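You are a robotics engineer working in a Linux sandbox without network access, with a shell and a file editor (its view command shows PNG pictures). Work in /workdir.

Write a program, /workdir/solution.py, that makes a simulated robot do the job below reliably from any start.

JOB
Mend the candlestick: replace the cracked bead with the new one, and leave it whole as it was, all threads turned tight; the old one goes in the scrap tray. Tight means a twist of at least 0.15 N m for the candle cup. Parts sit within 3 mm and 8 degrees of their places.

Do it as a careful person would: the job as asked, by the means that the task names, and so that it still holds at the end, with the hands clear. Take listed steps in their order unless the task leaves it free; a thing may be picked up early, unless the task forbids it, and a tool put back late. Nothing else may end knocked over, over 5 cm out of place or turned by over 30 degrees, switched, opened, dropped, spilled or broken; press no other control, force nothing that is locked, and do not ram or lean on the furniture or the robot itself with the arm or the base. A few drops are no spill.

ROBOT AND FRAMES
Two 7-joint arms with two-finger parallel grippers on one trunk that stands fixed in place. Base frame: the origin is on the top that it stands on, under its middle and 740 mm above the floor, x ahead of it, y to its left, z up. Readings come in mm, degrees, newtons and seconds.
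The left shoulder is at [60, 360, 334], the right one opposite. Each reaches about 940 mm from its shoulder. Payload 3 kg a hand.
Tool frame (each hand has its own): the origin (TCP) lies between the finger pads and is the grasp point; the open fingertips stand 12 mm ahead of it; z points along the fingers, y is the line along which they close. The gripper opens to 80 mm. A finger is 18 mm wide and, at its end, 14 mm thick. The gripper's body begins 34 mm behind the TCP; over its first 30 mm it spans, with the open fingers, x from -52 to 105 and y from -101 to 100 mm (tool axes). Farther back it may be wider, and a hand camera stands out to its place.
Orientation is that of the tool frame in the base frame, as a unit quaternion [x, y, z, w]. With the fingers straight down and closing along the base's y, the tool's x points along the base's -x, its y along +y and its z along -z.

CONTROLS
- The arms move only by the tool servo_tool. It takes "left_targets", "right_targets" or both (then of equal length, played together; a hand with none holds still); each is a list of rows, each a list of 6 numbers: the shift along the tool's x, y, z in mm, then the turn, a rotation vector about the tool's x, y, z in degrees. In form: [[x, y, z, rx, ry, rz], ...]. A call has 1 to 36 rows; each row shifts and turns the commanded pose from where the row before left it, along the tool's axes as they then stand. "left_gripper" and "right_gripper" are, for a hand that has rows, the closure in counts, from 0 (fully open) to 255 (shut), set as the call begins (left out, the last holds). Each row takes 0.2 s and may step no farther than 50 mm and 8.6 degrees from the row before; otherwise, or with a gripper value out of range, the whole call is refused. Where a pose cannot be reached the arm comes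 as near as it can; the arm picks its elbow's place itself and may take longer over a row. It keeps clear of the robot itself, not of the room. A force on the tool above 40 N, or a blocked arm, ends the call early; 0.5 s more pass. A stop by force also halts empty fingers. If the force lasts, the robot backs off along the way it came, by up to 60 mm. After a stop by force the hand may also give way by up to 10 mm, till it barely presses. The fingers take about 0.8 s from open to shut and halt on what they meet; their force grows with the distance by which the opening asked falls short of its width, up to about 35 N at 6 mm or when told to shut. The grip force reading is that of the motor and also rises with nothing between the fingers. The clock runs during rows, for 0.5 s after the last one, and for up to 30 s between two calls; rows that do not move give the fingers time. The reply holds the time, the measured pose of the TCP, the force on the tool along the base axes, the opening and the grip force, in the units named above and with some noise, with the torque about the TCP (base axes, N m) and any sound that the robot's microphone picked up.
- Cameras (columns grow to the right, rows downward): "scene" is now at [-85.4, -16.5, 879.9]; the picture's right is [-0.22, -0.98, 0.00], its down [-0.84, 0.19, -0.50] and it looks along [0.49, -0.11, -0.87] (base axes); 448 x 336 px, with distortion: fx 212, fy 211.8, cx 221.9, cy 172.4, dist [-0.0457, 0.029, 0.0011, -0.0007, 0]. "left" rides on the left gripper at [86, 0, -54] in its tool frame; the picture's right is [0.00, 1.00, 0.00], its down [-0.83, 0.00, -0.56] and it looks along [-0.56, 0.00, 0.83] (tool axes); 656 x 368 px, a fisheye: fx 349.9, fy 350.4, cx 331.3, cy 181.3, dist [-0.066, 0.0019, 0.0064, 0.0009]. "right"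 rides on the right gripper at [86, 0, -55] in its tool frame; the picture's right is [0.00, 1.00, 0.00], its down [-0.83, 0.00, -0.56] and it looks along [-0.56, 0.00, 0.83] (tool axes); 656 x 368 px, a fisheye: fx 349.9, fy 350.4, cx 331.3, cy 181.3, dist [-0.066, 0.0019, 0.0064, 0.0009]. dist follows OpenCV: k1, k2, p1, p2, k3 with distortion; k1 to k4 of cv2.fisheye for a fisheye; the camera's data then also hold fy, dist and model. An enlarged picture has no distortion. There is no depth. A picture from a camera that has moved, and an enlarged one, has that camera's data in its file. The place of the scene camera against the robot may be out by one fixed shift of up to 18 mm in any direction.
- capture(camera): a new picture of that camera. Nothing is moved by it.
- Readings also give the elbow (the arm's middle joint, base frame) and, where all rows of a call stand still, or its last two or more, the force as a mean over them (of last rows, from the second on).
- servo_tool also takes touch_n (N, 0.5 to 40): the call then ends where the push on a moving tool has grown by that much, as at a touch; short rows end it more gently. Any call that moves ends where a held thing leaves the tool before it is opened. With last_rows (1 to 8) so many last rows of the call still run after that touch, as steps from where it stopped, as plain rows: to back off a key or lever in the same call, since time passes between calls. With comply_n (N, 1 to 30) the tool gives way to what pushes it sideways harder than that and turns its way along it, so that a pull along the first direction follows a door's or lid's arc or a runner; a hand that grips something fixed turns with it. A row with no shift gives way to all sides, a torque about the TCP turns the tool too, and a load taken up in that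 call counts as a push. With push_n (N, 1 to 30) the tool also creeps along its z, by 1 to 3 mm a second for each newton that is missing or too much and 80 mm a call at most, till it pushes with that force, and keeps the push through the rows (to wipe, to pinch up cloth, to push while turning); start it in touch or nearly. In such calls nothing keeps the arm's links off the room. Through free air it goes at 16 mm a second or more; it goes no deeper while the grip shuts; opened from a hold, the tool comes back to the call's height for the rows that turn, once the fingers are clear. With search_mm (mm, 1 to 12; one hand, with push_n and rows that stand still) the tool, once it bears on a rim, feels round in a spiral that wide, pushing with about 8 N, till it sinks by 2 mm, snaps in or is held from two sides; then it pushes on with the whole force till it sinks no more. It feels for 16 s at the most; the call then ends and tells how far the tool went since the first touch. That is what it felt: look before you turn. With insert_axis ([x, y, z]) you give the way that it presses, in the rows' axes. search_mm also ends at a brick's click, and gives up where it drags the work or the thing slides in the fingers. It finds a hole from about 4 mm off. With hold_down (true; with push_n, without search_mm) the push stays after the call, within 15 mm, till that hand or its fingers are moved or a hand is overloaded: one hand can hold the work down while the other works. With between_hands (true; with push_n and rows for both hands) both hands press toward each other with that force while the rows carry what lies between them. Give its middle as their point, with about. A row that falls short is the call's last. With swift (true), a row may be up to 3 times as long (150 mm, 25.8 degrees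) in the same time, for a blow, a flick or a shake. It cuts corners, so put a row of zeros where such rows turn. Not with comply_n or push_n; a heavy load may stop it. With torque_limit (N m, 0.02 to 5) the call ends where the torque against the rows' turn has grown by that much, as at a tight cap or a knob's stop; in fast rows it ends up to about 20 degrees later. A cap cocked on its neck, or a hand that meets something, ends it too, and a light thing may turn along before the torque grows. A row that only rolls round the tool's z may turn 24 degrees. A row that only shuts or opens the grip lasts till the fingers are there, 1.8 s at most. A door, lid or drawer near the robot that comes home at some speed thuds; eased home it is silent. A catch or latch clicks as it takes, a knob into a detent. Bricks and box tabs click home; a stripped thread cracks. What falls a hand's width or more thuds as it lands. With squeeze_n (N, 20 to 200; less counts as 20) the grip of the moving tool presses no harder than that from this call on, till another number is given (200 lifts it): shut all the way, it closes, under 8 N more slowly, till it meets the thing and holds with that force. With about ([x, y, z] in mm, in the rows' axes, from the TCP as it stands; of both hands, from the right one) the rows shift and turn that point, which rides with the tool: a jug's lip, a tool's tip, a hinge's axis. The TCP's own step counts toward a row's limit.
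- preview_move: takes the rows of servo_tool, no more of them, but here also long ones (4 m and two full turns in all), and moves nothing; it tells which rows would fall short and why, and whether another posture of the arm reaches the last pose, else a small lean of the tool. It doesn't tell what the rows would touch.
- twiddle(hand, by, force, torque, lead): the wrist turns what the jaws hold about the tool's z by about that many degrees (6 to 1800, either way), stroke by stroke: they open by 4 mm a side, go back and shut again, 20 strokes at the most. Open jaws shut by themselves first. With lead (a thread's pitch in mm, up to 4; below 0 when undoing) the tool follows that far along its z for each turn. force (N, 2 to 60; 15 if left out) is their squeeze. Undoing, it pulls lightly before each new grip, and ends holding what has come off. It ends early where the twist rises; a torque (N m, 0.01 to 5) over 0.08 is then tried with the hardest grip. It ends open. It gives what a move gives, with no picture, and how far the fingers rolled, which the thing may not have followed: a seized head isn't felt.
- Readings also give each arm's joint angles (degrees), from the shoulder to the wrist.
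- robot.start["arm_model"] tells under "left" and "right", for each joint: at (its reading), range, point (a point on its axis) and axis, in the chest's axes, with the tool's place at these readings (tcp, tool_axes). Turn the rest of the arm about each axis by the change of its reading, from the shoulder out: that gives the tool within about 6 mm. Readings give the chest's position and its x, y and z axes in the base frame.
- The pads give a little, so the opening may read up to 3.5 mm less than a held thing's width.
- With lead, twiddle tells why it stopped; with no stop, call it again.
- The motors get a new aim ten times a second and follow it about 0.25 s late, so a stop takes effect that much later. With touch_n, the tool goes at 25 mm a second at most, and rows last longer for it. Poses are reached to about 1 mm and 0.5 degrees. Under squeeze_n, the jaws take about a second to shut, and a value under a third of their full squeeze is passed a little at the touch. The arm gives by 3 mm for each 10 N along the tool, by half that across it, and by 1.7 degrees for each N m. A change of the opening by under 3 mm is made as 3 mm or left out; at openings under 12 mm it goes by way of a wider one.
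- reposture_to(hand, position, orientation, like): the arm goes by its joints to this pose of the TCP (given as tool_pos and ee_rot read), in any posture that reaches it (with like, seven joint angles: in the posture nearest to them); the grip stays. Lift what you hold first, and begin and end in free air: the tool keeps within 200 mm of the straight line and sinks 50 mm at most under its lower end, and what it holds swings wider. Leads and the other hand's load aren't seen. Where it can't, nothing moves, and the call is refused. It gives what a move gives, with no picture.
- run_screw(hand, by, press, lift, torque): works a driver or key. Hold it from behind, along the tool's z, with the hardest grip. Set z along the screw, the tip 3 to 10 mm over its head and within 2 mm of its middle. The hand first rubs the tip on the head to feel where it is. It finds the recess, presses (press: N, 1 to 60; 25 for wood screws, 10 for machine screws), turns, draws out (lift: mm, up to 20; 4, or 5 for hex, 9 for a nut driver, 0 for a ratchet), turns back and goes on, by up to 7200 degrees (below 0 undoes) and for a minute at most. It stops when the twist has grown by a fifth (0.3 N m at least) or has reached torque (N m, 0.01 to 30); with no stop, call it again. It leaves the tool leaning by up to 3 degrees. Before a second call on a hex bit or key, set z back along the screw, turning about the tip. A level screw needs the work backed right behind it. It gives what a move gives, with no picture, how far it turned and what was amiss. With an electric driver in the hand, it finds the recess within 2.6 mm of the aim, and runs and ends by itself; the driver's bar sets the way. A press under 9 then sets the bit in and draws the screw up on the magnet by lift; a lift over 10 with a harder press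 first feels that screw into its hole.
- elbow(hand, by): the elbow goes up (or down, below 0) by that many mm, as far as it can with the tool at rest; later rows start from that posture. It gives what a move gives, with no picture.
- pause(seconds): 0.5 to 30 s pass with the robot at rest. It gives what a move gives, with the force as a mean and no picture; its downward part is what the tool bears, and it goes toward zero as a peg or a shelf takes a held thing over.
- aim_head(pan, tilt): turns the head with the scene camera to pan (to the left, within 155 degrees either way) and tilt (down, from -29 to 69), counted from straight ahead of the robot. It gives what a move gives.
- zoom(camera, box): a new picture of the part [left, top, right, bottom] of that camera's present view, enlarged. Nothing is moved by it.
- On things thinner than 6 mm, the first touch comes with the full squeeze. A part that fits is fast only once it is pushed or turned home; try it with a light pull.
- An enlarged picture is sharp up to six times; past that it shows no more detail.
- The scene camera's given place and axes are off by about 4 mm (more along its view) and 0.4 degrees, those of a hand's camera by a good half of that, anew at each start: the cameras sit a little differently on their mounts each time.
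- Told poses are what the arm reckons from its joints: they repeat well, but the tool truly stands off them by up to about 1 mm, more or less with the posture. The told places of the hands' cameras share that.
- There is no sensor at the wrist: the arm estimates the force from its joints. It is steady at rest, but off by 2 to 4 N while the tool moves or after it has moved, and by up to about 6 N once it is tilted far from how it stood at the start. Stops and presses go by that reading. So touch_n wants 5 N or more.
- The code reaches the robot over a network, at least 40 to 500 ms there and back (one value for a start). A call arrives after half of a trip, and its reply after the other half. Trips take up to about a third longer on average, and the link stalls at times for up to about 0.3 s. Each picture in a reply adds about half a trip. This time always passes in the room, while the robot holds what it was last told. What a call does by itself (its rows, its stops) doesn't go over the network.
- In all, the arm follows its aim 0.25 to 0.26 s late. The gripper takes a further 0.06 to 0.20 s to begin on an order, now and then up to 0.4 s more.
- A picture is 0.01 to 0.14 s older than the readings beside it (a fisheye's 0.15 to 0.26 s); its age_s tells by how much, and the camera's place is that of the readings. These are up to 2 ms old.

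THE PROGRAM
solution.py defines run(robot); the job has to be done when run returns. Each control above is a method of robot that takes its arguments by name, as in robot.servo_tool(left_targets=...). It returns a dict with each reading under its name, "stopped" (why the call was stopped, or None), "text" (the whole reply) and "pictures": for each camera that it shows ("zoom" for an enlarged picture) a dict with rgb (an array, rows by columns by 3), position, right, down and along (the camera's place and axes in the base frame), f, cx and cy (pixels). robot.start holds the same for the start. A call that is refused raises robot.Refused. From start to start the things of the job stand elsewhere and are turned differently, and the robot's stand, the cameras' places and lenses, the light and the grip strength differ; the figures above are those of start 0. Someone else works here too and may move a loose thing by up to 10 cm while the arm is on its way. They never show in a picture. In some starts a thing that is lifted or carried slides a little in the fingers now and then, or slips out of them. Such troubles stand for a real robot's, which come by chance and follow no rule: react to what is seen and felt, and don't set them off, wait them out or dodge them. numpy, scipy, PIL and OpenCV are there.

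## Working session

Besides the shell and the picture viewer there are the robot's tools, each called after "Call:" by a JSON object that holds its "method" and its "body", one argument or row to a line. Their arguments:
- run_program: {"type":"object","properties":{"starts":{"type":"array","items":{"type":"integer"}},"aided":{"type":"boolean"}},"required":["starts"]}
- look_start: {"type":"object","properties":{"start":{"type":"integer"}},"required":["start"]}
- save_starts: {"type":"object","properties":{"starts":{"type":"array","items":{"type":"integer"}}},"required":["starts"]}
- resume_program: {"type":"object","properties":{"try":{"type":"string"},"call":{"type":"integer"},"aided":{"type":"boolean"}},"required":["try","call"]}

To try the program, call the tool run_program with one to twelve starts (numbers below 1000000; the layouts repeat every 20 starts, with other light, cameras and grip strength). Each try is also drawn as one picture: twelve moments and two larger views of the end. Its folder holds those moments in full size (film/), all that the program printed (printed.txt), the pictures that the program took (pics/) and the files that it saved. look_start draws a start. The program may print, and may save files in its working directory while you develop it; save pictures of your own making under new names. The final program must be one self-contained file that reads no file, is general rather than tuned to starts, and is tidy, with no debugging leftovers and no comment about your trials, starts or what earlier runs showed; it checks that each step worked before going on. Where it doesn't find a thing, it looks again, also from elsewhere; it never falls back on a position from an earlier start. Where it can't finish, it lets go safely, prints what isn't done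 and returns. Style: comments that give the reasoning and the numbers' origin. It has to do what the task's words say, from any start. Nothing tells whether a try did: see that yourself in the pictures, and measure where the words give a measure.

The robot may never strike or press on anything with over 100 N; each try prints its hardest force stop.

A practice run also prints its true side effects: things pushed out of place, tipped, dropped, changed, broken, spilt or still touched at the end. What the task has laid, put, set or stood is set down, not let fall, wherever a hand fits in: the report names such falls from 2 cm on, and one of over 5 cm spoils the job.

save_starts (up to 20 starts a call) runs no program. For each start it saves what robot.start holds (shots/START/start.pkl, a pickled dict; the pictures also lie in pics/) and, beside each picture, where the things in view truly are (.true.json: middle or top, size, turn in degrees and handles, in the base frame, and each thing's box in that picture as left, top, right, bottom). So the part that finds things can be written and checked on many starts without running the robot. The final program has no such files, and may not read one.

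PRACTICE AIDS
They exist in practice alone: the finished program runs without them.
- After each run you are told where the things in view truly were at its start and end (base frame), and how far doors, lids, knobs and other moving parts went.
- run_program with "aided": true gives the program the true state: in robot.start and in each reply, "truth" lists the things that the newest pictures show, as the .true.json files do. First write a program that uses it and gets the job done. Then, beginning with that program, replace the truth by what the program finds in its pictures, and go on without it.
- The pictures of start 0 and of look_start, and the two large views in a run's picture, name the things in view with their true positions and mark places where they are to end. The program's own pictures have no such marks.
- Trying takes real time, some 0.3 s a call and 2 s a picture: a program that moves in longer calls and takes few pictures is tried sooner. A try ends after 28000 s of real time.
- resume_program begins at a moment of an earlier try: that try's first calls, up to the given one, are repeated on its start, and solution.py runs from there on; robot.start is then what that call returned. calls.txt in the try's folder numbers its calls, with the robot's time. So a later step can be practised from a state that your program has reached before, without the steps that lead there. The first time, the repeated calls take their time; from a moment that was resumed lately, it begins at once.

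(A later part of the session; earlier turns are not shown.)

```bash
cd /workdir && tail -n +34 runs/011_start0/log.txt | cut -c1-260
```

```text
106 175.3 lowered [0.49 -0.46 0.20] stopped in row 5 (left hand): the force on the tool changed  || F[405,-85,70]y133 C[280,-1,19]y29 Y[281,-171,12]y118t1 K[405,-85,90]y133 N[300,-305,20]y119
108 179.7 plan [404.70 -85.04 195.00] 69.99 90.00 0.00 || F[405,-85,70]y133 C[280,-1,19]y29 Y[281,-171,12]y118 K[405,-85,90]y133 N[300,-305,20]y119
110 181.4 on_rod red bead 89.42 [0.07 -0.03 -0.58] [0.80] || F[405,-85,70]y133 C[280,-1,19]y29 Y[281,-171,12]y118 K[405,-85,90]y133 N[300,-305,20]y119
110 181.4 plan [404.81 -84.75 90.00] 70.00 90.00 50.00 || F[405,-85,70]y133 C[280,-1,19]y29 Y[281,-171,12]y118 K[405,-85,90]y133 N[300,-305,20]y119
112 184.7 stick True [0.33 -0.18 -90.00] || F[405,-85,70]y133 C[280,-1,19]y29 Y[281,-171,12]y118 K[405,-85,90]y133 N[300,-305,20]y119
117 192.2 clasp red bead 36.50 || F[405,-85,70]y133 C[280,-1,19]y29 Y[281,-171,12]y118 K[404,-85,90]y133 N[300,-305,20]y119
119 195.2 foot stayed False || F[405,-85,70]y133 C[280,-1,19]y29 Y[281,-171,12]y118 K[404,-84,182]y133 N[300,-305,20]y119
119 195.2 held red bead [-0.54 -0.19 4.62] [44.08 -0.28] 0.87 || F[405,-85,70]y133 C[280,-1,19]y29 Y[281,-171,12]y118 K[404,-84,182]y133 N[300,-305,20]y119
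119 195.2 plan [436.00 116.00 22.00] 69.97 90.00 35.00 || F[405,-85,70]y133 C[280,-1,19]y29 Y[281,-171,12]y118 K[404,-84,182]y133 N[300,-305,20]y119
121 198.7 scrap [[412.00 116.00 0.00] 132] || F[405,-85,70]y133 C[280,-1,19]y29 Y[281,-171,12]y118 K[456,147,190]y152t15 N[300,-305,20]y119
121 198.7 plan [412.00 116.00 22.00] 69.80 90.00 35.00 || F[405,-85,70]y133 C[280,-1,19]y29 Y[281,-171,12]y118 K[456,147,190]y152t15 N[300,-305,20]y119
123 203.8 lowered [-0.00 0.38 -0.90] stopped in row 5 (left hand): the force on the tool changed  || F[405,-85,70]y133 C[280,-1,19]y29 Y[281,-171,12]y118 K[412,116,22]y150t14 N[300,-305,20]y119
126 207.1 plan [321.07 -304.10 20.00] 68.81 60.00 0.00 || F[405,-85,70]y133 C[280,-1,19]y29 Y[281,-171,12]y118 K[415,120,20]y150 N[300,-305,20]y119
128 210.8 pick new [300.05 -304.59 20.22] [-0.78 -0.19] 1.00 || F[405,-85,70]y133 C[280,-1,19]y29 Y[281,-171,12]y118 K[415,120,20]y150 N[300,-305,20]y119
130 213.1 pick new [300.06 -304.76 20.72] [-1.95 -0.18] 1.00 || F[405,-85,70]y133 C[280,-1,19]y29 Y[281,-171,12]y118 K[415,120,20]y150 N[300,-305,20]y119
135 220.8 clasp red bead 37.90 || F[405,-85,70]y133 C[280,-1,19]y29 Y[281,-171,12]y118 K[415,120,20]y150 N[300,-305,20]y119
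135 220.8 plan [405.14 -84.93 160.00] 69.95 60.00 0.13 || F[405,-85,70]y133 C[280,-1,19]y29 Y[281,-171,12]y118 K[415,120,20]y150 N[300,-305,20]y119
137 225.2 stick True [404.81 -84.76 0.00] || F[405,-85,70]y133 C[280,-1,19]y29 Y[281,-171,12]y118 K[415,120,20]y150 N[405,-85,180]y136t1
137 225.2 held red bead [-0.17 0.01 5.93] [2.11 -0.90] 0.63 || F[405,-85,70]y133 C[280,-1,19]y29 Y[281,-171,12]y118 K[415,120,20]y150 N[405,-85,180]y136t1
139 227.0 stick True [404.89 -84.83 0.00] || F[405,-85,70]y133 C[280,-1,19]y29 Y[281,-171,12]y118 K[415,120,20]y150 N[405,-85,160]y136t2
139 227.0 held red bead [-0.32 0.02 6.12] [0.40 -0.58] 0.66 || F[405,-85,70]y133 C[280,-1,19]y29 Y[281,-171,12]y118 K[415,120,20]y150 N[405,-85,160]y136t2
143 235.0 put_on 102.48 [-0.50 0.72 1.10] [0.00 -0.60 1.40] None || F[405,-85,70]y133 C[280,-1,19]y29 Y[281,-171,12]y118 K[415,120,20]y150 N[405,-85,103]y136
146 237.7 on_rod red bead 89.14 [-0.08 -0.02 -0.86] [0.96] || F[405,-85,70]y133 C[280,-1,19]y29 Y[281,-171,12]y118 K[415,120,20]y150 N[404,-85,90]y136
146 237.7 plan [280.00 -170.00 12.00] 69.99 60.00 0.00 || F[405,-85,70]y133 C[280,-1,19]y29 Y[281,-171,12]y118 K[415,120,20]y150 N[404,-85,90]y136
148 240.0 pick yellow [280.15 -170.59 11.94] [1.24 -1.03] 1.00 || F[405,-85,70]y133 C[280,-1,19]y29 Y[281,-171,12]y118 K[415,120,20]y150 N[404,-85,90]y136
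150 242.0 pick yellow [280.44 -170.51 11.88] [0.80 -0.40] 1.00 || F[405,-85,70]y133 C[280,-1,19]y29 Y[281,-171,12]y118 K[415,120,20]y150 N[404,-85,90]y136
152 246.1 clasp yellow bead 33.70 || F[405,-85,70]y133 C[280,-1,19]y29 Y[280,-171,12]y117 K[415,120,20]y150 N[404,-85,90]y136
152 246.1 plan [404.56 -85.19 156.00] 70.00 60.00 0.01 || F[405,-85,70]y133 C[280,-1,19]y29 Y[280,-171,12]y117 K[415,120,20]y150 N[404,-85,90]y136
154 249.8 stick True [404.43 -84.75 0.00] || F[405,-85,70]y133 C[280,-1,19]y29 Y[405,-86,177]y132 K[415,120,20]y150 N[404,-85,90]y136
154 249.8 held yellow bead [0.40 -0.19 0.94] [-0.31 0.45] 0.72 || F[405,-85,70]y133 C[280,-1,19]y29 Y[405,-86,177]y132 K[415,120,20]y150 N[404,-85,90]y136
156 251.4 stick True [404.70 -84.95 0.00] || F[405,-85,70]y133 C[280,-1,19]y29 Y[404,-85,156]y132 K[415,120,20]y150 N[404,-85,90]y136
156 251.4 held yellow bead [0.41 -0.10 0.96] [-0.25 0.26] 0.67 || F[405,-85,70]y133 C[280,-1,19]y29 Y[404,-85,156]y132 K[415,120,20]y150 N[404,-85,90]y136
158 256.2 put_on 118.23 [1.01 -0.09 3.23] [0.70 -2.50 2.50] stopped in row 12 (left hand): the force on the tool changed || F[405,-85,70]y133 C[280,-1,19]y29 Y[406,-85,118]y132 K[415,120,20]y150 N[404,-85,90]y136
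161 259.2 on_rod yellow bead 118.72 [0.04 -0.03 0.72] [0.93] || F[405,-85,70]y133 C[280,-1,19]y29 Y[406,-85,118]y132 K[415,120,20]y150 N[404,-85,90]y136
161 259.2 plan [280.00 0.00 19.00] 69.99 60.00 0.00 || F[405,-85,70]y133 C[280,-1,19]y29 Y[406,-85,118]y132 K[415,120,20]y150 N[404,-85,90]y136
163 261.6 pick cup [280.03 -0.98 18.97] [-1.21 -1.12] 0.96 || F[405,-85,70]y133 C[280,-1,19]y29 Y[406,-85,118]y132 K[415,120,20]y150 N[404,-85,90]y136
165 263.6 pick cup [280.13 -0.75 19.09] [0.49 -0.07] 0.99 || F[405,-85,70]y133 C[280,-1,19]y29 Y[406,-85,118]y132 K[415,120,20]y150 N[404,-85,90]y136
170 270.6 clasp cup 27.30 || F[405,-85,70]y133 C[280,0,19]y29 Y[406,-85,118]y132 K[415,120,20]y150 N[404,-85,90]y136
172 274.2 stick True [404.34 -84.94 0.00] || F[405,-85,70]y133 C[404,-84,183]y66 Y[406,-85,118]y132 K[415,120,20]y150 N[404,-85,90]y136
172 274.2 held cup [-0.04 -0.03 11.48] [1.21 -0.34] 0.61 || F[405,-85,70]y133 C[404,-84,183]y66 Y[406,-85,118]y132 K[415,120,20]y150 N[404,-85,90]y136
174 275.9 stick True [404.38 -84.79 0.00] || F[405,-85,70]y133 C[404,-85,163]y66t1 Y[406,-85,118]y132 K[415,120,20]y150 N[404,-85,90]y136
174 275.9 held cup [0.01 -0.02 11.46] [0.79 -0.17] 0.54 || F[405,-85,70]y133 C[404,-85,163]y66t1 Y[406,-85,118]y132 K[415,120,20]y150 N[404,-85,90]y136
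178 281.6 put_on 155.24 [0.22 -0.35 9.24] [2.20 -0.50 -1.00] stopped in row 4 (left hand): the force on the tool changed  || F[405,-85,70]y133 C[405,-85,155]y66 Y[406,-85,118]y132 K[415,120,20]y150 N[404,-85,90]y136
179 285.4 down 270.00 0.18 || F[404,-85,70]y131 C[404,-85,154]y156 Y[405,-85,118]y131 K[415,120,20]y150 N[403,-85,90]y135
182 290.1 on_rod cup 154.45 [0.07 -0.10 -0.05] [0.83] || F[404,-86,70]y131 C[404,-86,154]y156 Y[404,-86,118]y131 K[415,120,20]y150 N[403,-86,90]y135
186 295.4 clasp cup 27.30 || F[404,-86,70]y131 C[404,-86,154]y156 Y[404,-86,118]y131 K[415,120,20]y150 N[403,-86,90]y135
187 299.2 down 270.00 0.02 || F[403,-86,70]y131 C[403,-86,153]y-114 Y[404,-86,118]y130 K[415,120,20]y150 N[403,-86,90]y135
190 303.8 on_rod cup 153.78 [0.05 -0.07 0.08] [0.84] || F[404,-86,70]y131 C[404,-86,153]y-114 Y[404,-86,118]y130 K[415,120,20]y150 N[403,-86,90]y135
194 309.2 clasp cup 27.20 || F[403,-86,70]y131 C[403,-86,153]y-114 Y[404,-86,118]y130 K[415,120,20]y150 N[403,-86,90]y135
195 312.9 down 270.00 -0.13 || F[403,-86,70]y129 C[402,-86,153]y-24 Y[403,-86,118]y128 K[415,120,20]y150 N[402,-86,90]y133
198 317.7 on_rod cup 153.09 [0.09 -0.11 0.07] [0.84] || F[403,-87,70]y129 C[403,-87,153]y-24 Y[403,-87,118]y129 K[415,120,20]y150 N[402,-86,90]y133
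202 323.1 clasp cup 27.30 || F[403,-86,70]y129 C[403,-86,153]y-24 Y[403,-87,118]y129 K[415,120,20]y150 N[402,-86,90]y133
203 326.8 down 270.00 0.03 || F[403,-87,70]y129 C[403,-87,152]y66 Y[403,-87,118]y129 K[415,120,20]y150 N[402,-86,90]y133
206 331.6 on_rod cup 152.10 [0.09 -0.11 -0.25] [0.84] || F[403,-87,70]y129 C[403,-87,152]y66 Y[403,-87,118]y129 K[415,120,20]y150 N[402,-86,90]y133
210 337.5 clasp cup 27.30 || F[403,-86,70]y129 C[403,-86,152]y66 Y[403,-86,118]y129 K[415,120,20]y150 N[402,-86,90]y133
211 341.3 down 270.00 0.02 || F[402,-86,70]y129 C[402,-86,151]y156 Y[403,-86,118]y129 K[415,120,20]y150 N[402,-86,90]y133
214 346.1 on_rod cup 151.40 [0.11 -0.13 0.05] [0.83] || F[403,-86,70]y130 C[403,-86,151]y156 Y[403,-86,118]y130 K[415,120,20]y150 N[402,-86,90]y133
218 351.4 clasp cup 27.30 || F[403,-86,70]y130 C[403,-86,151]y156 Y[403,-86,118]y130 K[415,120,20]y150 N[402,-86,90]y133
219 355.2 down 270.00 0.08 || F[403,-86,70]y129 C[403,-86,150]y-114 Y[403,-86,118]y129 K[415,120,20]y150 N[402,-86,90]y133
222 359.7 on_rod cup 150.68 [0.07 -0.09 0.03] [0.80] || F[403,-86,70]y129 C[403,-86,150]y-114 Y[403,-86,118]y129 K[415,120,20]y150 N[402,-86,90]y133
226 365.0 clasp cup 27.30 || F[403,-86,70]y129 C[403,-86,150]y-114 Y[403,-86,118]y129 K[415,120,20]y150 N[402,-86,90]y133
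227 368.8 down 270.00 0.05 || F[403,-86,70]y128 C[403,-86,150]y-25 Y[404,-86,118]y128 K[415,120,20]y150 N[403,-86,90]y132
230 373.5 on_rod cup 149.86 [0.09 -0.12 -0.07] [0.84] || F[403,-86,70]y128 C[403,-86,150]y-25 Y[404,-86,118]y128 K[415,120,20]y150 N[403,-86,90]y132
234 378.9 clasp cup 27.30 || F[403,-86,70]y128 C[403,-86,150]y-25 Y[403,-86,118]y128 K[415,120,20]y150 N[402,-86,90]y132
235 382.1 down 190.93 -0.02 || F[403,-86,70]y127 C[403,-86,149]y145 Y[404,-86,118]y127 K[415,120,20]y150 N[402,-86,90]y131
238 386.2 on_rod cup 149.49 [0.08 -0.14 0.17] [0.84] || F[403,-86,70]y128 C[403,-86,149]y145 Y[404,-86,118]y127 K[415,120,20]y150 N[402,-86,90]y131
242 391.8 clasp cup 26.60 || F[403,-86,70]y128 C[403,-86,149]y145 Y[404,-86,118]y127 K[415,120,20]y150 N[402,-86,90]y131
243 393.8 down 60.17 0.13 || F[403,-86,70]y128 C[403,-86,149]y84 Y[404,-86,118]y127 K[415,120,20]y150 N[402,-86,90]y131
246 396.7 on_rod cup 149.29 [0.07 -0.09 -0.03] [0.82] || F[403,-86,70]y128 C[403,-86,149]y84 Y[404,-86,118]y127 K[415,120,20]y150 N[402,-86,90]y131
250 402.1 clasp cup 26.50 || F[403,-86,70]y128 C[403,-86,149]y84 Y[404,-86,118]y127 K[415,120,20]y150 N[402,-86,90]y131
252 406.2 turned 38.61 stopped in row 6 (left hand): the torque grew by the amount asked; the commanded || F[404,-86,70]y128 C[404,-86,149]y45 Y[405,-86,118]y127 K[415,120,20]y150 N[404,-86,90]y131
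261 417.8 twist 0.05 || F[404,-86,70]y127 C[404,-86,149]y45 Y[405,-86,118]y127 K[415,120,20]y150 N[404,-85,90]y131
263 419.2 on_rod cup 149.15 [0.11 -0.13 -0.14] [0.82] || F[404,-86,70]y127 C[404,-86,149]y45 Y[405,-86,118]y127 K[415,120,20]y150 N[404,-85,90]y131
267 424.3 clasp cup 27.20 || F[404,-86,70]y127 C[404,-86,149]y44 Y[405,-86,118]y126 K[415,120,20]y150 N[403,-85,90]y130
269 427.6 turned 22.92 stopped in row 4 (left hand): the torque grew by the amount asked; the commanded || F[405,-86,70]y127 C[405,-86,149]y30 Y[406,-86,118]y126 K[415,120,20]y150 N[405,-86,90]y130
278 439.1 twist 0.02 || F[405,-86,70]y127 C[405,-86,149]y30 Y[406,-86,118]y126 K[415,120,20]y150 N[405,-86,90]y130
280 440.2 on_rod cup 149.10 [0.09 -0.11 -0.05] [0.82] || F[405,-86,70]y127 C[405,-86,149]y30 Y[406,-86,118]y126 K[415,120,20]y150 N[405,-86,90]y130
284 445.8 clasp cup 27.00 || F[405,-86,70]y127 C[405,-86,149]y30 Y[406,-86,118]y126 K[415,120,20]y150 N[405,-85,90]y130
286 448.8 turned 14.39 stopped in row 3 (left hand): the torque grew by the amount asked; the commanded || F[406,-86,70]y123 C[406,-87,149]y25 Y[406,-87,118]y122 K[415,120,20]y150 N[405,-86,90]y126
295 460.6 twist 0.08 || F[406,-86,70]y123 C[406,-86,149]y25 Y[406,-87,118]y122 K[415,120,20]y150 N[405,-86,90]y126
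297 461.7 on_rod cup 149.21 [0.09 -0.12 0.11] [0.81] || F[406,-86,70]y123 C[406,-86,149]y25 Y[406,-87,118]y122 K[415,120,20]y150 N[405,-86,90]y126
301 467.0 clasp cup 26.50 || F[406,-86,70]y123 C[406,-86,149]y25 Y[406,-86,118]y122 K[415,120,20]y150 N[405,-86,90]y126
303 469.8 turned 6.34 stopped in row 3 (left hand): the torque grew by the amount asked; the commanded || F[406,-87,70]y125 C[406,-87,149]y22 Y[407,-87,118]y124 K[415,120,20]y150 N[406,-87,90]y128
312 481.5 twist 0.05 || F[406,-87,70]y124 C[406,-87,149]y22 Y[407,-87,118]y123 K[415,120,20]y150 N[406,-87,90]y128
314 482.7 on_rod cup 149.09 [0.07 -0.10 -0.12] [0.83] || F[406,-87,70]y124 C[406,-87,149]y22 Y[407,-87,118]y123 K[415,120,20]y150 N[406,-87,90]y128
318 488.1 clasp cup 26.50 || F[406,-87,70]y124 C[406,-87,149]y22 Y[407,-87,118]y123 K[415,120,20]y150 N[406,-87,90]y128
320 491.2 turned 14.21 stopped in row 3 (left hand): the torque grew by the amount asked; the commanded || F[407,-89,70]y112 C[407,-89,149]y9 Y[408,-89,118]y111 K[415,120,20]y150 N[407,-88,90]y115
329 502.8 twist 0.01 || F[407,-89,70]y112 C[407,-89,149]y9 Y[408,-89,118]y111 K[415,120,20]y150 N[407,-88,90]y115
331 504.0 on_rod cup 149.04 [0.06 -0.10 -0.05] [0.81] || F[407,-89,70]y112 C[407,-89,149]y9 Y[408,-89,118]y111 K[415,120,20]y150 N[407,-88,90]y115
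335 509.8 clasp cup 27.30 || F[407,-89,70]y112 C[407,-89,149]y9 Y[408,-89,118]y111 K[415,120,20]y150 N[407,-88,90]y115
337 512.8 turned 15.29 stopped in row 3 (left hand): the torque grew by the amount asked; the commanded || F[407,-90,70]y108 C[407,-90,149]y5 Y[408,-90,118]y107 K[415,120,20]y150 N[407,-89,90]y111
346 524.5 twist 0.01 || F[407,-90,70]y108 C[407,-90,149]y5 Y[408,-90,118]y107 K[415,120,20]y150 N[407,-89,90]y111
348 525.6 on_rod cup 149.13 [0.09 -0.11 0.10] [0.79] || F[407,-90,70]y108 C[407,-90,149]y5 Y[408,-90,118]y107 K[415,120,20]y150 N[407,-89,90]y111
351 529.6 clasp cup 27.20 || F[407,-90,70]y108 C[407,-90,149]y5 Y[408,-90,118]y107 K[415,120,20]y150 N[407,-89,90]y111
353 532.9 turned 17.82 stopped in row 3 (left hand): the torque grew by the amount asked; the commanded || F[408,-90,70]y107 C[408,-90,149]y4 Y[409,-91,118]y106 K[415,120,20]y150 N[408,-90,90]y110
362 544.5 twist -0.01 || F[408,-90,70]y107 C[408,-90,149]y4 Y[409,-91,118]y106 K[415,120,20]y150 N[408,-90,90]y111
364 545.7 on_rod cup 149.15 [0.08 -0.12 0.01] [0.82] || F[408,-90,70]y107 C[408,-90,149]y4 Y[409,-91,118]y106 K[415,120,20]y150 N[408,-90,90]y111
366 548.7 clasp cup 27.20 || F[408,-90,70]y107 C[408,-90,149]y4 Y[409,-91,118]y106 K[415,120,20]y150 N[408,-90,90]y111
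```

```bash
cd /workdir && grep -v "on_rod cup\|clasp cup" runs/011_start1/log.txt | cut -c1-260; echo; grep -v "on_rod cup\|clasp cup" runs/011_start3/log.txt | cut -c1-260
```

```text
13 13.9 mount [0.85 1.32 1.39 -0.00 0.28 0.05 -3.04 0.54] [0.70 0.74 0.78 0.68 0.70 0.74 0.74 0.74] || F[257,-63,70]y81 C[257,-63,149]y81 Y[257,-63,118]y81 K[257,-63,90]y81 N[301,-309,20]y109
75 107.4 pull 0.90 [-1.10 -0.85 -7.92] || F[258,-60,70]y87 C[257,-60,156]y80 Y[257,-60,119]y87 K[257,-60,91]y87 N[301,-309,20]y109
85 121.9 pull 2.60 [-0.49 -0.22 -2.87] || F[258,-61,70]y87 C[258,-61,157]y-11 Y[258,-61,118]y87 K[258,-61,90]y87 N[301,-309,20]y109
87 123.5 foot stayed True || F[258,-61,70]y87 C[258,-61,183]y-11 Y[258,-61,118]y87 K[258,-61,90]y87 N[301,-309,20]y109
87 123.5 held cup [-0.33 -0.09 11.65] [1.30 0.44] 0.59 || F[258,-61,70]y87 C[258,-61,183]y-11 Y[258,-61,118]y87 K[258,-61,90]y87 N[301,-309,20]y109
87 123.5 plan [130.00 -140.00 19.00] 69.99 90.00 0.00 || F[258,-61,70]y87 C[258,-61,183]y-11 Y[258,-61,118]y87 K[258,-61,90]y87 N[301,-309,20]y109
89 128.5 lowered [0.04 -0.14 0.45] stopped in row 5 (left hand): the force on the tool changed  || F[258,-61,70]y87 C[130,-140,19]y-28 Y[258,-61,118]y87 K[258,-61,90]y87 N[301,-309,20]y109
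91 131.5 plan [257.75 -60.58 195.00] 70.00 90.00 0.00 || F[258,-61,70]y87 C[130,-140,19]y-28 Y[258,-61,118]y87 K[258,-61,90]y87 N[301,-309,20]y109
93 133.1 on_rod yellow bead 117.07 [-0.00 -0.05 -0.93] [0.93] || F[258,-61,70]y87 C[130,-140,19]y-28 Y[258,-61,118]y87 K[258,-61,90]y87 N[301,-309,20]y109
93 133.1 plan [257.61 -60.41 118.00] 70.00 90.00 0.00 || F[258,-61,70]y87 C[130,-140,19]y-28 Y[258,-61,118]y87 K[258,-61,90]y87 N[301,-309,20]y109
95 134.2 stick True [0.06 0.31 -118.00] || F[258,-61,70]y87 C[130,-140,19]y-28 Y[258,-61,118]y87 K[258,-61,90]y87 N[301,-309,20]y109
98 138.1 clasp yellow bead 32.20 || F[258,-61,70]y87 C[130,-140,19]y-28 Y[257,-60,118]y94t3 K[258,-61,90]y87t1 N[301,-309,20]y109
100 140.3 foot stayed True || F[258,-61,70]y87 C[130,-140,19]y-28 Y[257,-60,180]y94t3 K[258,-61,90]y87 N[301,-309,20]y109
100 140.3 held yellow bead [0.57 -0.08 0.10] [-2.66 1.56] 0.87 || F[258,-61,70]y87 C[130,-140,19]y-28 Y[257,-60,180]y94t3 K[258,-61,90]y87 N[301,-309,20]y109
100 140.3 plan [380.00 -150.00 12.00] 70.00 90.00 0.00 || F[258,-61,70]y87 C[130,-140,19]y-28 Y[257,-60,180]y94t3 K[258,-61,90]y87 N[301,-309,20]y109
102 145.6 lowered [0.56 0.03 1.00] stopped in row 5 (left hand): the force on the tool changed  || F[258,-61,70]y87 C[130,-140,19]y-28 Y[381,-150,12]y101t3 K[258,-61,90]y87 N[301,-309,20]y109
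104 149.1 plan [257.67 -60.67 195.00] 70.00 90.00 0.00 || F[258,-61,70]y87 C[130,-140,19]y-28 Y[381,-150,12]y101 K[258,-61,90]y87 N[301,-309,20]y109
106 150.7 on_rod red bead 89.05 [0.07 -0.08 -0.95] [0.79] || F[258,-61,70]y87 C[130,-140,19]y-28 Y[381,-150,12]y101 K[258,-61,90]y87 N[301,-309,20]y109
106 150.7 plan [257.66 -60.37 90.00] 70.00 90.00 50.00 || F[258,-61,70]y87 C[130,-140,19]y-28 Y[381,-150,12]y101 K[258,-61,90]y87 N[301,-309,20]y109
108 153.5 stick True [-0.06 0.08 -90.00] || F[258,-61,70]y87 C[130,-140,19]y-28 Y[381,-150,12]y101 K[258,-61,90]y87 N[301,-309,20]y109
113 159.8 clasp red bead 34.50 || F[258,-61,70]y87 C[130,-140,19]y-28 Y[381,-150,12]y101 K[258,-61,90]y95 N[301,-309,20]y109
115 162.6 foot stayed False || F[258,-61,70]y87 C[130,-140,19]y-28 Y[381,-150,12]y101 K[257,-60,184]y95 N[301,-309,20]y109
115 162.6 held red bead [0.96 -0.08 3.57] [43.61 0.71] 0.80 || F[258,-61,70]y87 C[130,-140,19]y-28 Y[381,-150,12]y101 K[257,-60,184]y95 N[301,-309,20]y109
115 162.6 plan [300.00 120.00 22.00] 68.81 60.00 35.00 || F[258,-61,70]y87 C[130,-140,19]y-28 Y[381,-150,12]y101 K[257,-60,184]y95 N[301,-309,20]y109
117 165.4 scrap [[288.00 124.00 0.00] 66] || F[258,-61,70]y87 C[130,-140,19]y-28 Y[381,-150,12]y101 K[336,129,192]y85t14 N[301,-309,20]y109
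117 165.4 plan [288.00 124.00 22.00] 69.78 60.00 35.00 || F[258,-61,70]y87 C[130,-140,19]y-28 Y[381,-150,12]y101 K[336,129,192]y85t14 N[301,-309,20]y109
119 169.7 lowered [0.57 -0.17 -0.57] stopped in row 5 (left hand): the force on the tool changed  || F[258,-61,70]y87 C[130,-140,19]y-28 Y[381,-150,12]y101 K[288,124,22]y84t15 N[301,-309,20]y109
122 172.7 plan [307.70 -318.00 20.00] 69.98 60.00 0.00 || F[258,-61,70]y87 C[130,-140,19]y-28 Y[381,-150,12]y101 K[293,125,20]y83 N[301,-309,20]y109
124 175.9 pick new [301.39 -309.09 20.16] [-2.03 -0.47] 1.00 || F[258,-61,70]y87 C[130,-140,19]y-28 Y[381,-150,12]y101 K[293,125,20]y83 N[301,-309,20]y109
126 177.9 pick new [300.56 -308.94 20.40] [-3.22 -1.28] 1.00 || F[258,-61,70]y87 C[130,-140,19]y-28 Y[381,-150,12]y101 K[293,125,20]y83 N[301,-309,20]y109
129 182.3 clasp red bead 35.40 || F[258,-61,70]y87 C[130,-140,19]y-28 Y[381,-150,12]y101 K[293,125,20]y83 N[301,-309,20]y104t1
129 182.3 plan [257.59 -60.29 160.00] 69.98 60.00 0.13 || F[258,-61,70]y87 C[130,-140,19]y-28 Y[381,-150,12]y101 K[293,125,20]y83 N[301,-309,20]y104t1
131 186.7 stick True [257.76 -60.42 0.00] || F[258,-61,70]y87 C[130,-140,19]y-28 Y[381,-150,12]y101 K[293,125,20]y83 N[258,-60,180]y109
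131 186.7 held red bead [0.16 -0.12 4.76] [1.64 -1.80] 0.77 || F[258,-61,70]y87 C[130,-140,19]y-28 Y[381,-150,12]y101 K[293,125,20]y83 N[258,-60,180]y109
133 188.0 stick True [258.25 -59.68 0.00] || F[258,-61,70]y87 C[130,-140,19]y-28 Y[381,-150,12]y101 K[293,125,20]y83 N[259,-61,160]y109t2
133 188.0 held red bead [0.31 -0.12 4.63] [4.62 -4.15] 0.76 || F[258,-61,70]y87 C[130,-140,19]y-28 Y[381,-150,12]y101 K[293,125,20]y83 N[259,-61,160]y109t2
137 193.7 put_on 131.43 [-0.67 -0.72 28.50] [-1.60 -0.20 -2.80] stopped in row 9 (left hand): the force on the tool changed  || F[257,-61,70]y86 C[130,-140,19]y-28 Y[381,-150,12]y101 K[293,125,20]y83 N[258,-60,131]y109t5
140 195.8 on_rod red bead 90.95 [-0.01 0.09 0.95] [0.94] || F[257,-61,70]y86 C[130,-140,19]y-28 Y[381,-150,12]y101 K[293,125,20]y83 N[258,-60,90]y110
140 195.8 plan [380.00 -150.00 12.00] 70.00 60.00 0.00 || F[257,-61,70]y86 C[130,-140,19]y-28 Y[381,-150,12]y101 K[293,125,20]y83 N[258,-60,90]y110
142 197.6 pick yellow [380.43 -150.13 11.95] [1.05 -0.13] 1.00 || F[257,-61,70]y86 C[130,-140,19]y-28 Y[381,-150,12]y101 K[293,125,20]y83 N[258,-60,90]y110
144 199.1 pick yellow [380.00 -149.86 11.94] [1.05 -0.59] 1.00 || F[257,-61,70]y86 C[130,-140,19]y-28 Y[381,-150,12]y101 K[293,125,20]y83 N[258,-60,90]y110
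149 206.2 clasp yellow bead 33.80 || F[257,-61,70]y86 C[130,-140,19]y-28 Y[380,-150,12]y101t1 K[293,125,20]y83 N[258,-60,90]y110
149 206.2 plan [257.59 -60.54 156.00] 70.00 60.00 0.00 || F[257,-61,70]y86 C[130,-140,19]y-28 Y[380,-150,12]y101t1 K[293,125,20]y83 N[258,-60,90]y110
151 209.7 stick True [257.77 -60.23 0.00] || F[257,-61,70]y86 C[130,-140,19]y-28 Y[258,-60,177]y95t1 K[293,125,20]y83 N[258,-60,90]y110
151 209.7 held yellow bead [-0.29 -0.11 0.35] [-0.65 -0.46] 0.89 || F[257,-61,70]y86 C[130,-140,19]y-28 Y[258,-60,177]y95t1 K[293,125,20]y83 N[258,-60,90]y110
153 210.9 stick True [257.42 -60.05 0.00] || F[257,-61,70]y86 C[130,-140,19]y-28 Y[257,-60,155]y94 K[293,125,20]y83 N[258,-60,90]y110
153 210.9 held yellow bead [-0.27 -0.12 0.28] [-0.78 -0.48] 0.88 || F[257,-61,70]y86 C[130,-140,19]y-28 Y[257,-60,155]y94 K[293,125,20]y83 N[258,-60,90]y110
157 217.0 put_on 118.22 [-0.65 -0.40 3.22] [0.10 0.40 0.80] stopped in row 12 (left hand): the force on the tool changed || F[257,-61,70]y86 C[130,-140,19]y-28 Y[257,-61,118]y94 K[293,125,20]y83 N[258,-60,90]y110
160 219.5 on_rod yellow bead 115.94 [-0.05 -0.10 -2.06] [0.93] || F[257,-61,70]y86 C[130,-140,19]y-28 Y[257,-61,118]y94 K[293,125,20]y83 N[258,-60,90]y110
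160 219.5 plan [130.00 -140.00 19.00] 69.99 60.00 0.00 || F[257,-61,70]y86 C[130,-140,19]y-28 Y[257,-61,118]y94 K[293,125,20]y83 N[258,-60,90]y110
161 221.1 !! servo_tool [left hand out of reach, approached as far as the arm can: row 4 (row 4: the arm would meet the other arm; short by 14.0 mm and 2.0 degrees)] [50.50 4.20 30.10 136.50 -3.60 39.90 62.90] || F[257,-61,70]y86 C[130,-140,19]y-28 Y[257,-61,1
162 221.1 pick cup [130.47 -141.36 18.97] [-0.87 -0.10] 1.00 || F[257,-61,70]y86 C[130,-140,19]y-28 Y[257,-61,118]y94 K[293,125,20]y83 N[258,-60,90]y110
163 222.0 !! servo_tool [left hand out of reach, approached as far as the arm can: row 1 (row 1: the arm would meet the other arm; short by 14.0 mm and 2.0 degrees)] [50.40 4.10 30.10 136.60 -3.40 39.80 62.80] || F[257,-61,70]y86 C[130,-140,19]y-28 Y[257,-61,1
164 222.0 pick cup [130.13 -139.98 18.95] [-0.32 -0.36] 0.96 || F[257,-61,70]y86 C[130,-140,19]y-28 Y[257,-61,118]y94 K[293,125,20]y83 N[258,-60,90]y110

13 18.0 mount [0.92 -0.30 3.60 0.01 -0.04 0.05 -1.65 0.73] [0.71 0.74 0.80 0.74 0.69 0.78 0.73 0.77] || F[231,-49,70]y119 C[231,-49,149]y119 Y[231,-49,118]y119 K[231,-49,90]y119 N[323,-297,20]y97
76 134.3 pull 0.80 [-0.28 0.63 -6.46] || F[233,-50,70]y124 C[234,-50,156]y121 Y[233,-50,119]y124 K[233,-50,91]y124 N[323,-297,20]y97
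86 151.6 pull 3.00 [-1.09 -0.16 -1.46] || F[233,-50,70]y124 C[234,-50,158]y32 Y[233,-50,118]y124 K[233,-50,90]y124 N[323,-297,20]y97
88 153.6 foot stayed True || F[233,-50,70]y124 C[234,-50,184]y32 Y[233,-50,118]y124 K[233,-50,90]y124 N[323,-297,20]y97
88 153.6 held cup [-0.13 -0.53 11.12] [1.09 -0.24] 0.62 || F[233,-50,70]y124 C[234,-50,184]y32 Y[233,-50,118]y124 K[233,-50,90]y124 N[323,-297,20]y97
88 153.6 plan [360.00 30.00 19.00] 70.00 90.00 0.00 || F[233,-50,70]y124 C[234,-50,184]y32 Y[233,-50,118]y124 K[233,-50,90]y124 N[323,-297,20]y97
90 159.4 lowered [0.45 -1.20 0.78] stopped in row 5 (left hand): the force on the tool changed  || F[233,-50,70]y124 C[360,30,19]y51t1 Y[233,-50,118]y124 K[233,-50,90]y124 N[323,-297,20]y97
92 163.6 plan [233.47 -50.69 195.00] 69.99 90.00 0.00 || F[233,-50,70]y124 C[360,30,19]y51 Y[233,-50,118]y124 K[233,-50,90]y124 N[323,-297,20]y97
94 165.6 on_rod yellow bead 117.41 [-0.03 0.03 -0.59] [0.93] || F[233,-50,70]y124 C[360,30,19]y51 Y[233,-50,118]y124 K[233,-50,90]y124 N[323,-297,20]y97
94 165.6 plan [233.48 -50.89 118.00] 70.00 90.00 0.00 || F[233,-50,70]y124 C[360,30,19]y51 Y[233,-50,118]y124 K[233,-50,90]y124 N[323,-297,20]y97
96 167.4 stick True [0.20 -0.23 -118.00] || F[233,-50,70]y124 C[360,30,19]y51 Y[233,-50,118]y124 K[233,-50,90]y124 N[323,-297,20]y97
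101 176.2 clasp yellow bead 33.90 || F[233,-50,70]y124 C[360,30,19]y51 Y[233,-51,118]y124t1 K[233,-50,90]y124 N[323,-297,20]y97
103 178.6 foot stayed True || F[233,-50,70]y124 C[360,30,19]y51 Y[233,-50,180]y124t1 K[233,-50,90]y124 N[323,-297,20]y97
103 178.6 held yellow bead [0.10 -0.61 0.90] [-0.02 0.76] 0.77 || F[233,-50,70]y124 C[360,30,19]y51 Y[233,-50,180]y124t1 K[233,-50,90]y124 N[323,-297,20]y97
103 178.6 plan [350.00 -150.00 12.00] 69.99 90.00 0.00 || F[233,-50,70]y124 C[360,30,19]y51 Y[233,-50,180]y124t1 K[233,-50,90]y124 N[323,-297,20]y97
105 185.0 lowered [0.21 -0.78 -0.30] stopped in row 6 (left hand): the force on the tool changed  || F[233,-50,70]y124 C[360,30,19]y51 Y[350,-150,13]y153t2 K[233,-50,90]y124 N[323,-297,20]y97
107 189.0 plan [233.59 -51.12 195.00] 70.00 90.00 0.00 || F[233,-50,70]y124 C[360,30,19]y51 Y[350,-149,12]y153 K[233,-50,90]y124 N[323,-297,20]y97
109 190.9 on_rod red bead 89.32 [0.04 0.01 -0.68] [0.80] || F[233,-50,70]y124 C[360,30,19]y51 Y[350,-149,12]y153 K[233,-50,90]y124 N[323,-297,20]y97
109 190.9 plan [233.63 -50.96 90.00] 70.00 90.00 50.00 || F[233,-50,70]y124 C[360,30,19]y51 Y[350,-149,12]y153 K[233,-50,90]y124 N[323,-297,20]y97
111 194.2 stick True [-0.19 -0.14 -90.00] || F[233,-50,70]y124 C[360,30,19]y51 Y[350,-149,12]y153 K[233,-50,90]y124 N[323,-297,20]y97
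115 201.2 clasp red bead 34.60 || F[233,-50,70]y124 C[360,30,19]y51 Y[350,-149,12]y153 K[233,-51,90]y136t1 N[323,-297,20]y97
117 204.3 foot stayed False || F[233,-50,70]y124 C[360,30,19]y51 Y[350,-149,12]y153 K[234,-50,184]y136t1 N[323,-297,20]y97
117 204.3 held red bead [0.78 -0.51 4.59] [44.66 -0.43] 0.82 || F[233,-50,70]y124 C[360,30,19]y51 Y[350,-149,12]y153 K[234,-50,184]y136t1 N[323,-297,20]y97
117 204.3 plan [296.00 276.00 22.00] 61.74 15.00 35.00 || F[233,-50,70]y124 C[360,30,19]y51 Y[350,-149,12]y153 K[234,-50,184]y136t1 N[323,-297,20]y97
119 208.9 scrap [[288.00 268.00 0.00] 126] || F[233,-50,70]y124 C[360,30,19]y51 Y[350,-149,12]y153 K[333,273,190]y107t20 N[323,-297,20]y97
119 208.9 plan [288.00 268.00 22.00] 63.89 15.00 35.00 || F[233,-50,70]y124 C[360,30,19]y51 Y[350,-149,12]y153 K[333,273,190]y107t20 N[323,-297,20]y97
121 214.0 lowered [1.09 0.19 0.79] stopped in row 5 (left hand): the force on the tool changed  || F[233,-50,70]y124 C[360,30,19]y51 Y[350,-149,12]y153 K[290,269,22]y105t20 N[323,-297,20]y97
124 217.6 plan [328.90 -293.94 20.00] 68.79 45.00 0.00 || F[233,-50,70]y124 C[360,30,19]y51 Y[350,-149,12]y153 K[297,268,20]y107 N[323,-297,20]y97
126 222.1 pick new [323.48 -297.49 20.39] [-0.56 2.01] 1.00 || F[233,-50,70]y124 C[360,30,19]y51 Y[350,-149,12]y153 K[297,268,20]y107 N[323,-297,20]y97
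128 224.4 pick new [323.11 -297.41 21.10] [-0.80 0.36] 1.00 || F[233,-50,70]y124 C[360,30,19]y51 Y[350,-149,12]y153 K[297,268,20]y107 N[323,-297,20]y97
133 233.1 clasp red bead 35.50 || F[233,-50,70]y124 C[360,30,19]y51 Y[350,-149,12]y153 K[297,268,20]y107 N[323,-297,20]y90
133 233.1 plan [233.43 -51.11 160.00] 69.98 45.00 0.13 || F[233,-50,70]y124 C[360,30,19]y51 Y[350,-149,12]y153 K[297,268,20]y107 N[323,-297,20]y90
135 237.7 stick True [233.14 -51.07 0.00] || F[233,-50,70]y124 C[360,30,19]y51 Y[350,-149,12]y153 K[297,268,20]y107 N[235,-50,180]y90
135 237.7 held red bead [0.55 -0.64 5.40] [0.13 0.09] 0.78 || F[233,-50,70]y124 C[360,30,19]y51 Y[350,-149,12]y153 K[297,268,20]y107 N[235,-50,180]y90
137 239.8 stick True [233.47 -51.23 0.00] || F[233,-50,70]y124 C[360,30,19]y51 Y[350,-149,12]y153 K[297,268,20]y107 N[233,-51,160]y90
137 239.8 held red bead [0.53 -0.62 5.40] [0.13 0.10] 0.78 || F[233,-50,70]y124 C[360,30,19]y51 Y[350,-149,12]y153 K[297,268,20]y107 N[233,-51,160]y90
139 243.2 put_on 153.50 [0.30 -0.03 51.40] [-0.60 -0.60 0.90] stopped in row 3 (left hand): the force on the tool changed  || F[233,-50,70]y124 C[360,30,19]y51 Y[350,-149,12]y153 K[297,268,20]y107 N[234,-51,153]y90t1
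141 244.5 stick True [233.39 -51.11 0.00] || F[233,-50,70]y124 C[360,30,19]y51 Y[350,-149,12]y153 K[297,268,20]y107 N[234,-50,180]y90t1
141 244.5 held red bead [0.55 -0.65 5.21] [0.13 0.10] 0.77 || F[233,-50,70]y124 C[360,30,19]y51 Y[350,-149,12]y153 K[297,268,20]y107 N[234,-50,180]y90t1
143 246.6 stick True [233.56 -51.21 0.00] || F[233,-50,70]y124 C[360,30,19]y51 Y[350,-149,12]y153 K[297,268,20]y107 N[234,-51,160]y90t1
143 246.6 held red bead [0.56 -0.63 5.18] [0.14 0.10] 0.77 || F[233,-50,70]y124 C[360,30,19]y51 Y[350,-149,12]y153 K[297,268,20]y107 N[234,-51,160]y90t1
144 248.9 put_on 153.43 [-0.02 -0.75 51.10] [-0.40 -0.50 1.20] stopped in row 4 (left hand): the force on the tool changed  || F[233,-50,70]y124 C[360,30,19]y51 Y[350,-149,12]y153 K[297,268,20]y107 N[234,-51,153]y90t2
146 250.1 stick True [233.61 -51.02 0.00] || F[233,-50,70]y124 C[360,30,19]y51 Y[350,-149,12]y153 K[297,268,20]y107 N[234,-51,180]y90t2
146 250.1 held red bead [0.60 -0.66 5.05] [0.15 0.10] 0.78 || F[233,-50,70]y124 C[360,30,19]y51 Y[350,-149,12]y153 K[297,268,20]y107 N[234,-51,180]y90t2
148 251.9 stick True [233.54 -50.92 0.00] || F[233,-50,70]y124 C[360,30,19]y51 Y[350,-149,12]y153 K[297,268,20]y107 N[234,-50,159]y90t2
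148 251.9 held red bead [0.56 -0.65 5.11] [0.15 0.10] 0.77 || F[233,-50,70]y124 C[360,30,19]y51 Y[350,-149,12]y153 K[297,268,20]y107 N[234,-50,159]y90t2
152 260.4 put_on 102.40 [-0.61 0.24 0.00] [-0.70 -1.20 0.70] None || F[233,-50,70]y124 C[360,30,19]y51 Y[350,-149,12]y153 K[297,268,20]y107 N[234,-50,102]y90t2
155 263.5 on_rod red bead 88.64 [-0.09 -0.18 -1.36] [0.60] || F[233,-50,70]y124 C[360,30,19]y51 Y[350,-149,12]y153 K[297,268,20]y107 N[233,-51,90]y92
155 263.5 plan [350.00 -150.00 12.00] 69.99 45.00 0.00 || F[233,-50,70]y124 C[360,30,19]y51 Y[350,-149,12]y153 K[297,268,20]y107 N[233,-51,90]y92
157 265.9 pick yellow [350.29 -150.17 11.95] [0.94 -0.98] 1.00 || F[233,-50,70]y124 C[360,30,19]y51 Y[350,-149,12]y153 K[297,268,20]y107 N[233,-51,90]y92
159 268.3 pick yellow [350.28 -149.89 11.99] [0.63 -0.56] 1.00 || F[233,-50,70]y124 C[360,30,19]y51 Y[350,-149,12]y153 K[297,268,20]y107 N[233,-51,90]y92
164 276.4 clasp yellow bead 33.90 || F[233,-50,70]y124 C[360,30,19]y51 Y[350,-149,12]y153 K[297,268,20]y107 N[233,-51,90]y92
164 276.4 plan [233.60 -50.97 156.00] 69.99 45.00 0.11 || F[233,-50,70]y124 C[360,30,19]y51 Y[350,-149,12]y153 K[297,268,20]y107 N[233,-51,90]y92
166 280.3 stick True [233.65 -51.34 0.00] || F[233,-50,70]y124 C[360,30,19]y51 Y[232,-49,176]y146t1 K[297,268,20]y107 N[233,-51,90]y92
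166 280.3 held yellow bead [-0.29 -0.69 0.79] [-0.22 0.60] 0.85 || F[233,-50,70]y124 C[360,30,19]y51 Y[232,-49,176]y146t1 K[297,268,20]y107 N[233,-51,90]y92
168 282.2 stick True [233.60 -51.15 0.00] || F[233,-50,70]y124 C[360,30,19]y51 Y[234,-51,156]y146 K[297,268,20]y107 N[233,-51,90]y92
168 282.2 held yellow bead [-0.04 -0.67 0.61] [-0.40 0.46] 0.89 || F[233,-50,70]y124 C[360,30,19]y51 Y[234,-51,156]y146 K[297,268,20]y107 N[233,-51,90]y92
172 290.0 put_on 118.29 [0.19 -0.48 3.29] [0.10 -0.90 2.60] stopped in row 12 (left hand): the force on the tool changed || F[233,-50,70]y124 C[360,30,19]y51 Y[234,-51,118]y136 K[297,268,20]y107 N[233,-51,90]y92
175 292.9 on_rod yellow bead 118.35 [0.00 -0.08 0.35] [0.94] || F[233,-50,70]y124 C[360,30,19]y51 Y[234,-51,118]y136 K[297,268,20]y107 N[233,-51,90]y92
175 292.9 plan [360.00 30.00 19.00] 69.99 45.00 0.00 || F[233,-50,70]y124 C[360,30,19]y51 Y[234,-51,118]y136 K[297,268,20]y107 N[233,-51,90]y92
177 295.4 pick cup [360.21 29.77 19.01] [-0.60 0.13] 0.94 || F[233,-50,70]y124 C[360,30,19]y51 Y[234,-51,118]y136 K[297,268,20]y107 N[233,-51,90]y92
179 297.7 pick cup [360.29 29.72 19.22] [0.29 0.04] 0.99 || F[233,-50,70]y124 C[360,30,19]y51 Y[234,-51,118]y136 K[297,268,20]y107 N[233,-51,90]y92
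182 303.2 !! servo_tool [stopped in row 5 (left hand): the held thing left the tool; the commanded pose is now the measured one] [29.00 1.90 18.50 147.80 -1.40 30.20 45.80] || F[233,-50,70]y124 C[368,41,20]y24t56 Y[234,-51,118]y136 K[297,268,20]y107 N[233,-51,
```

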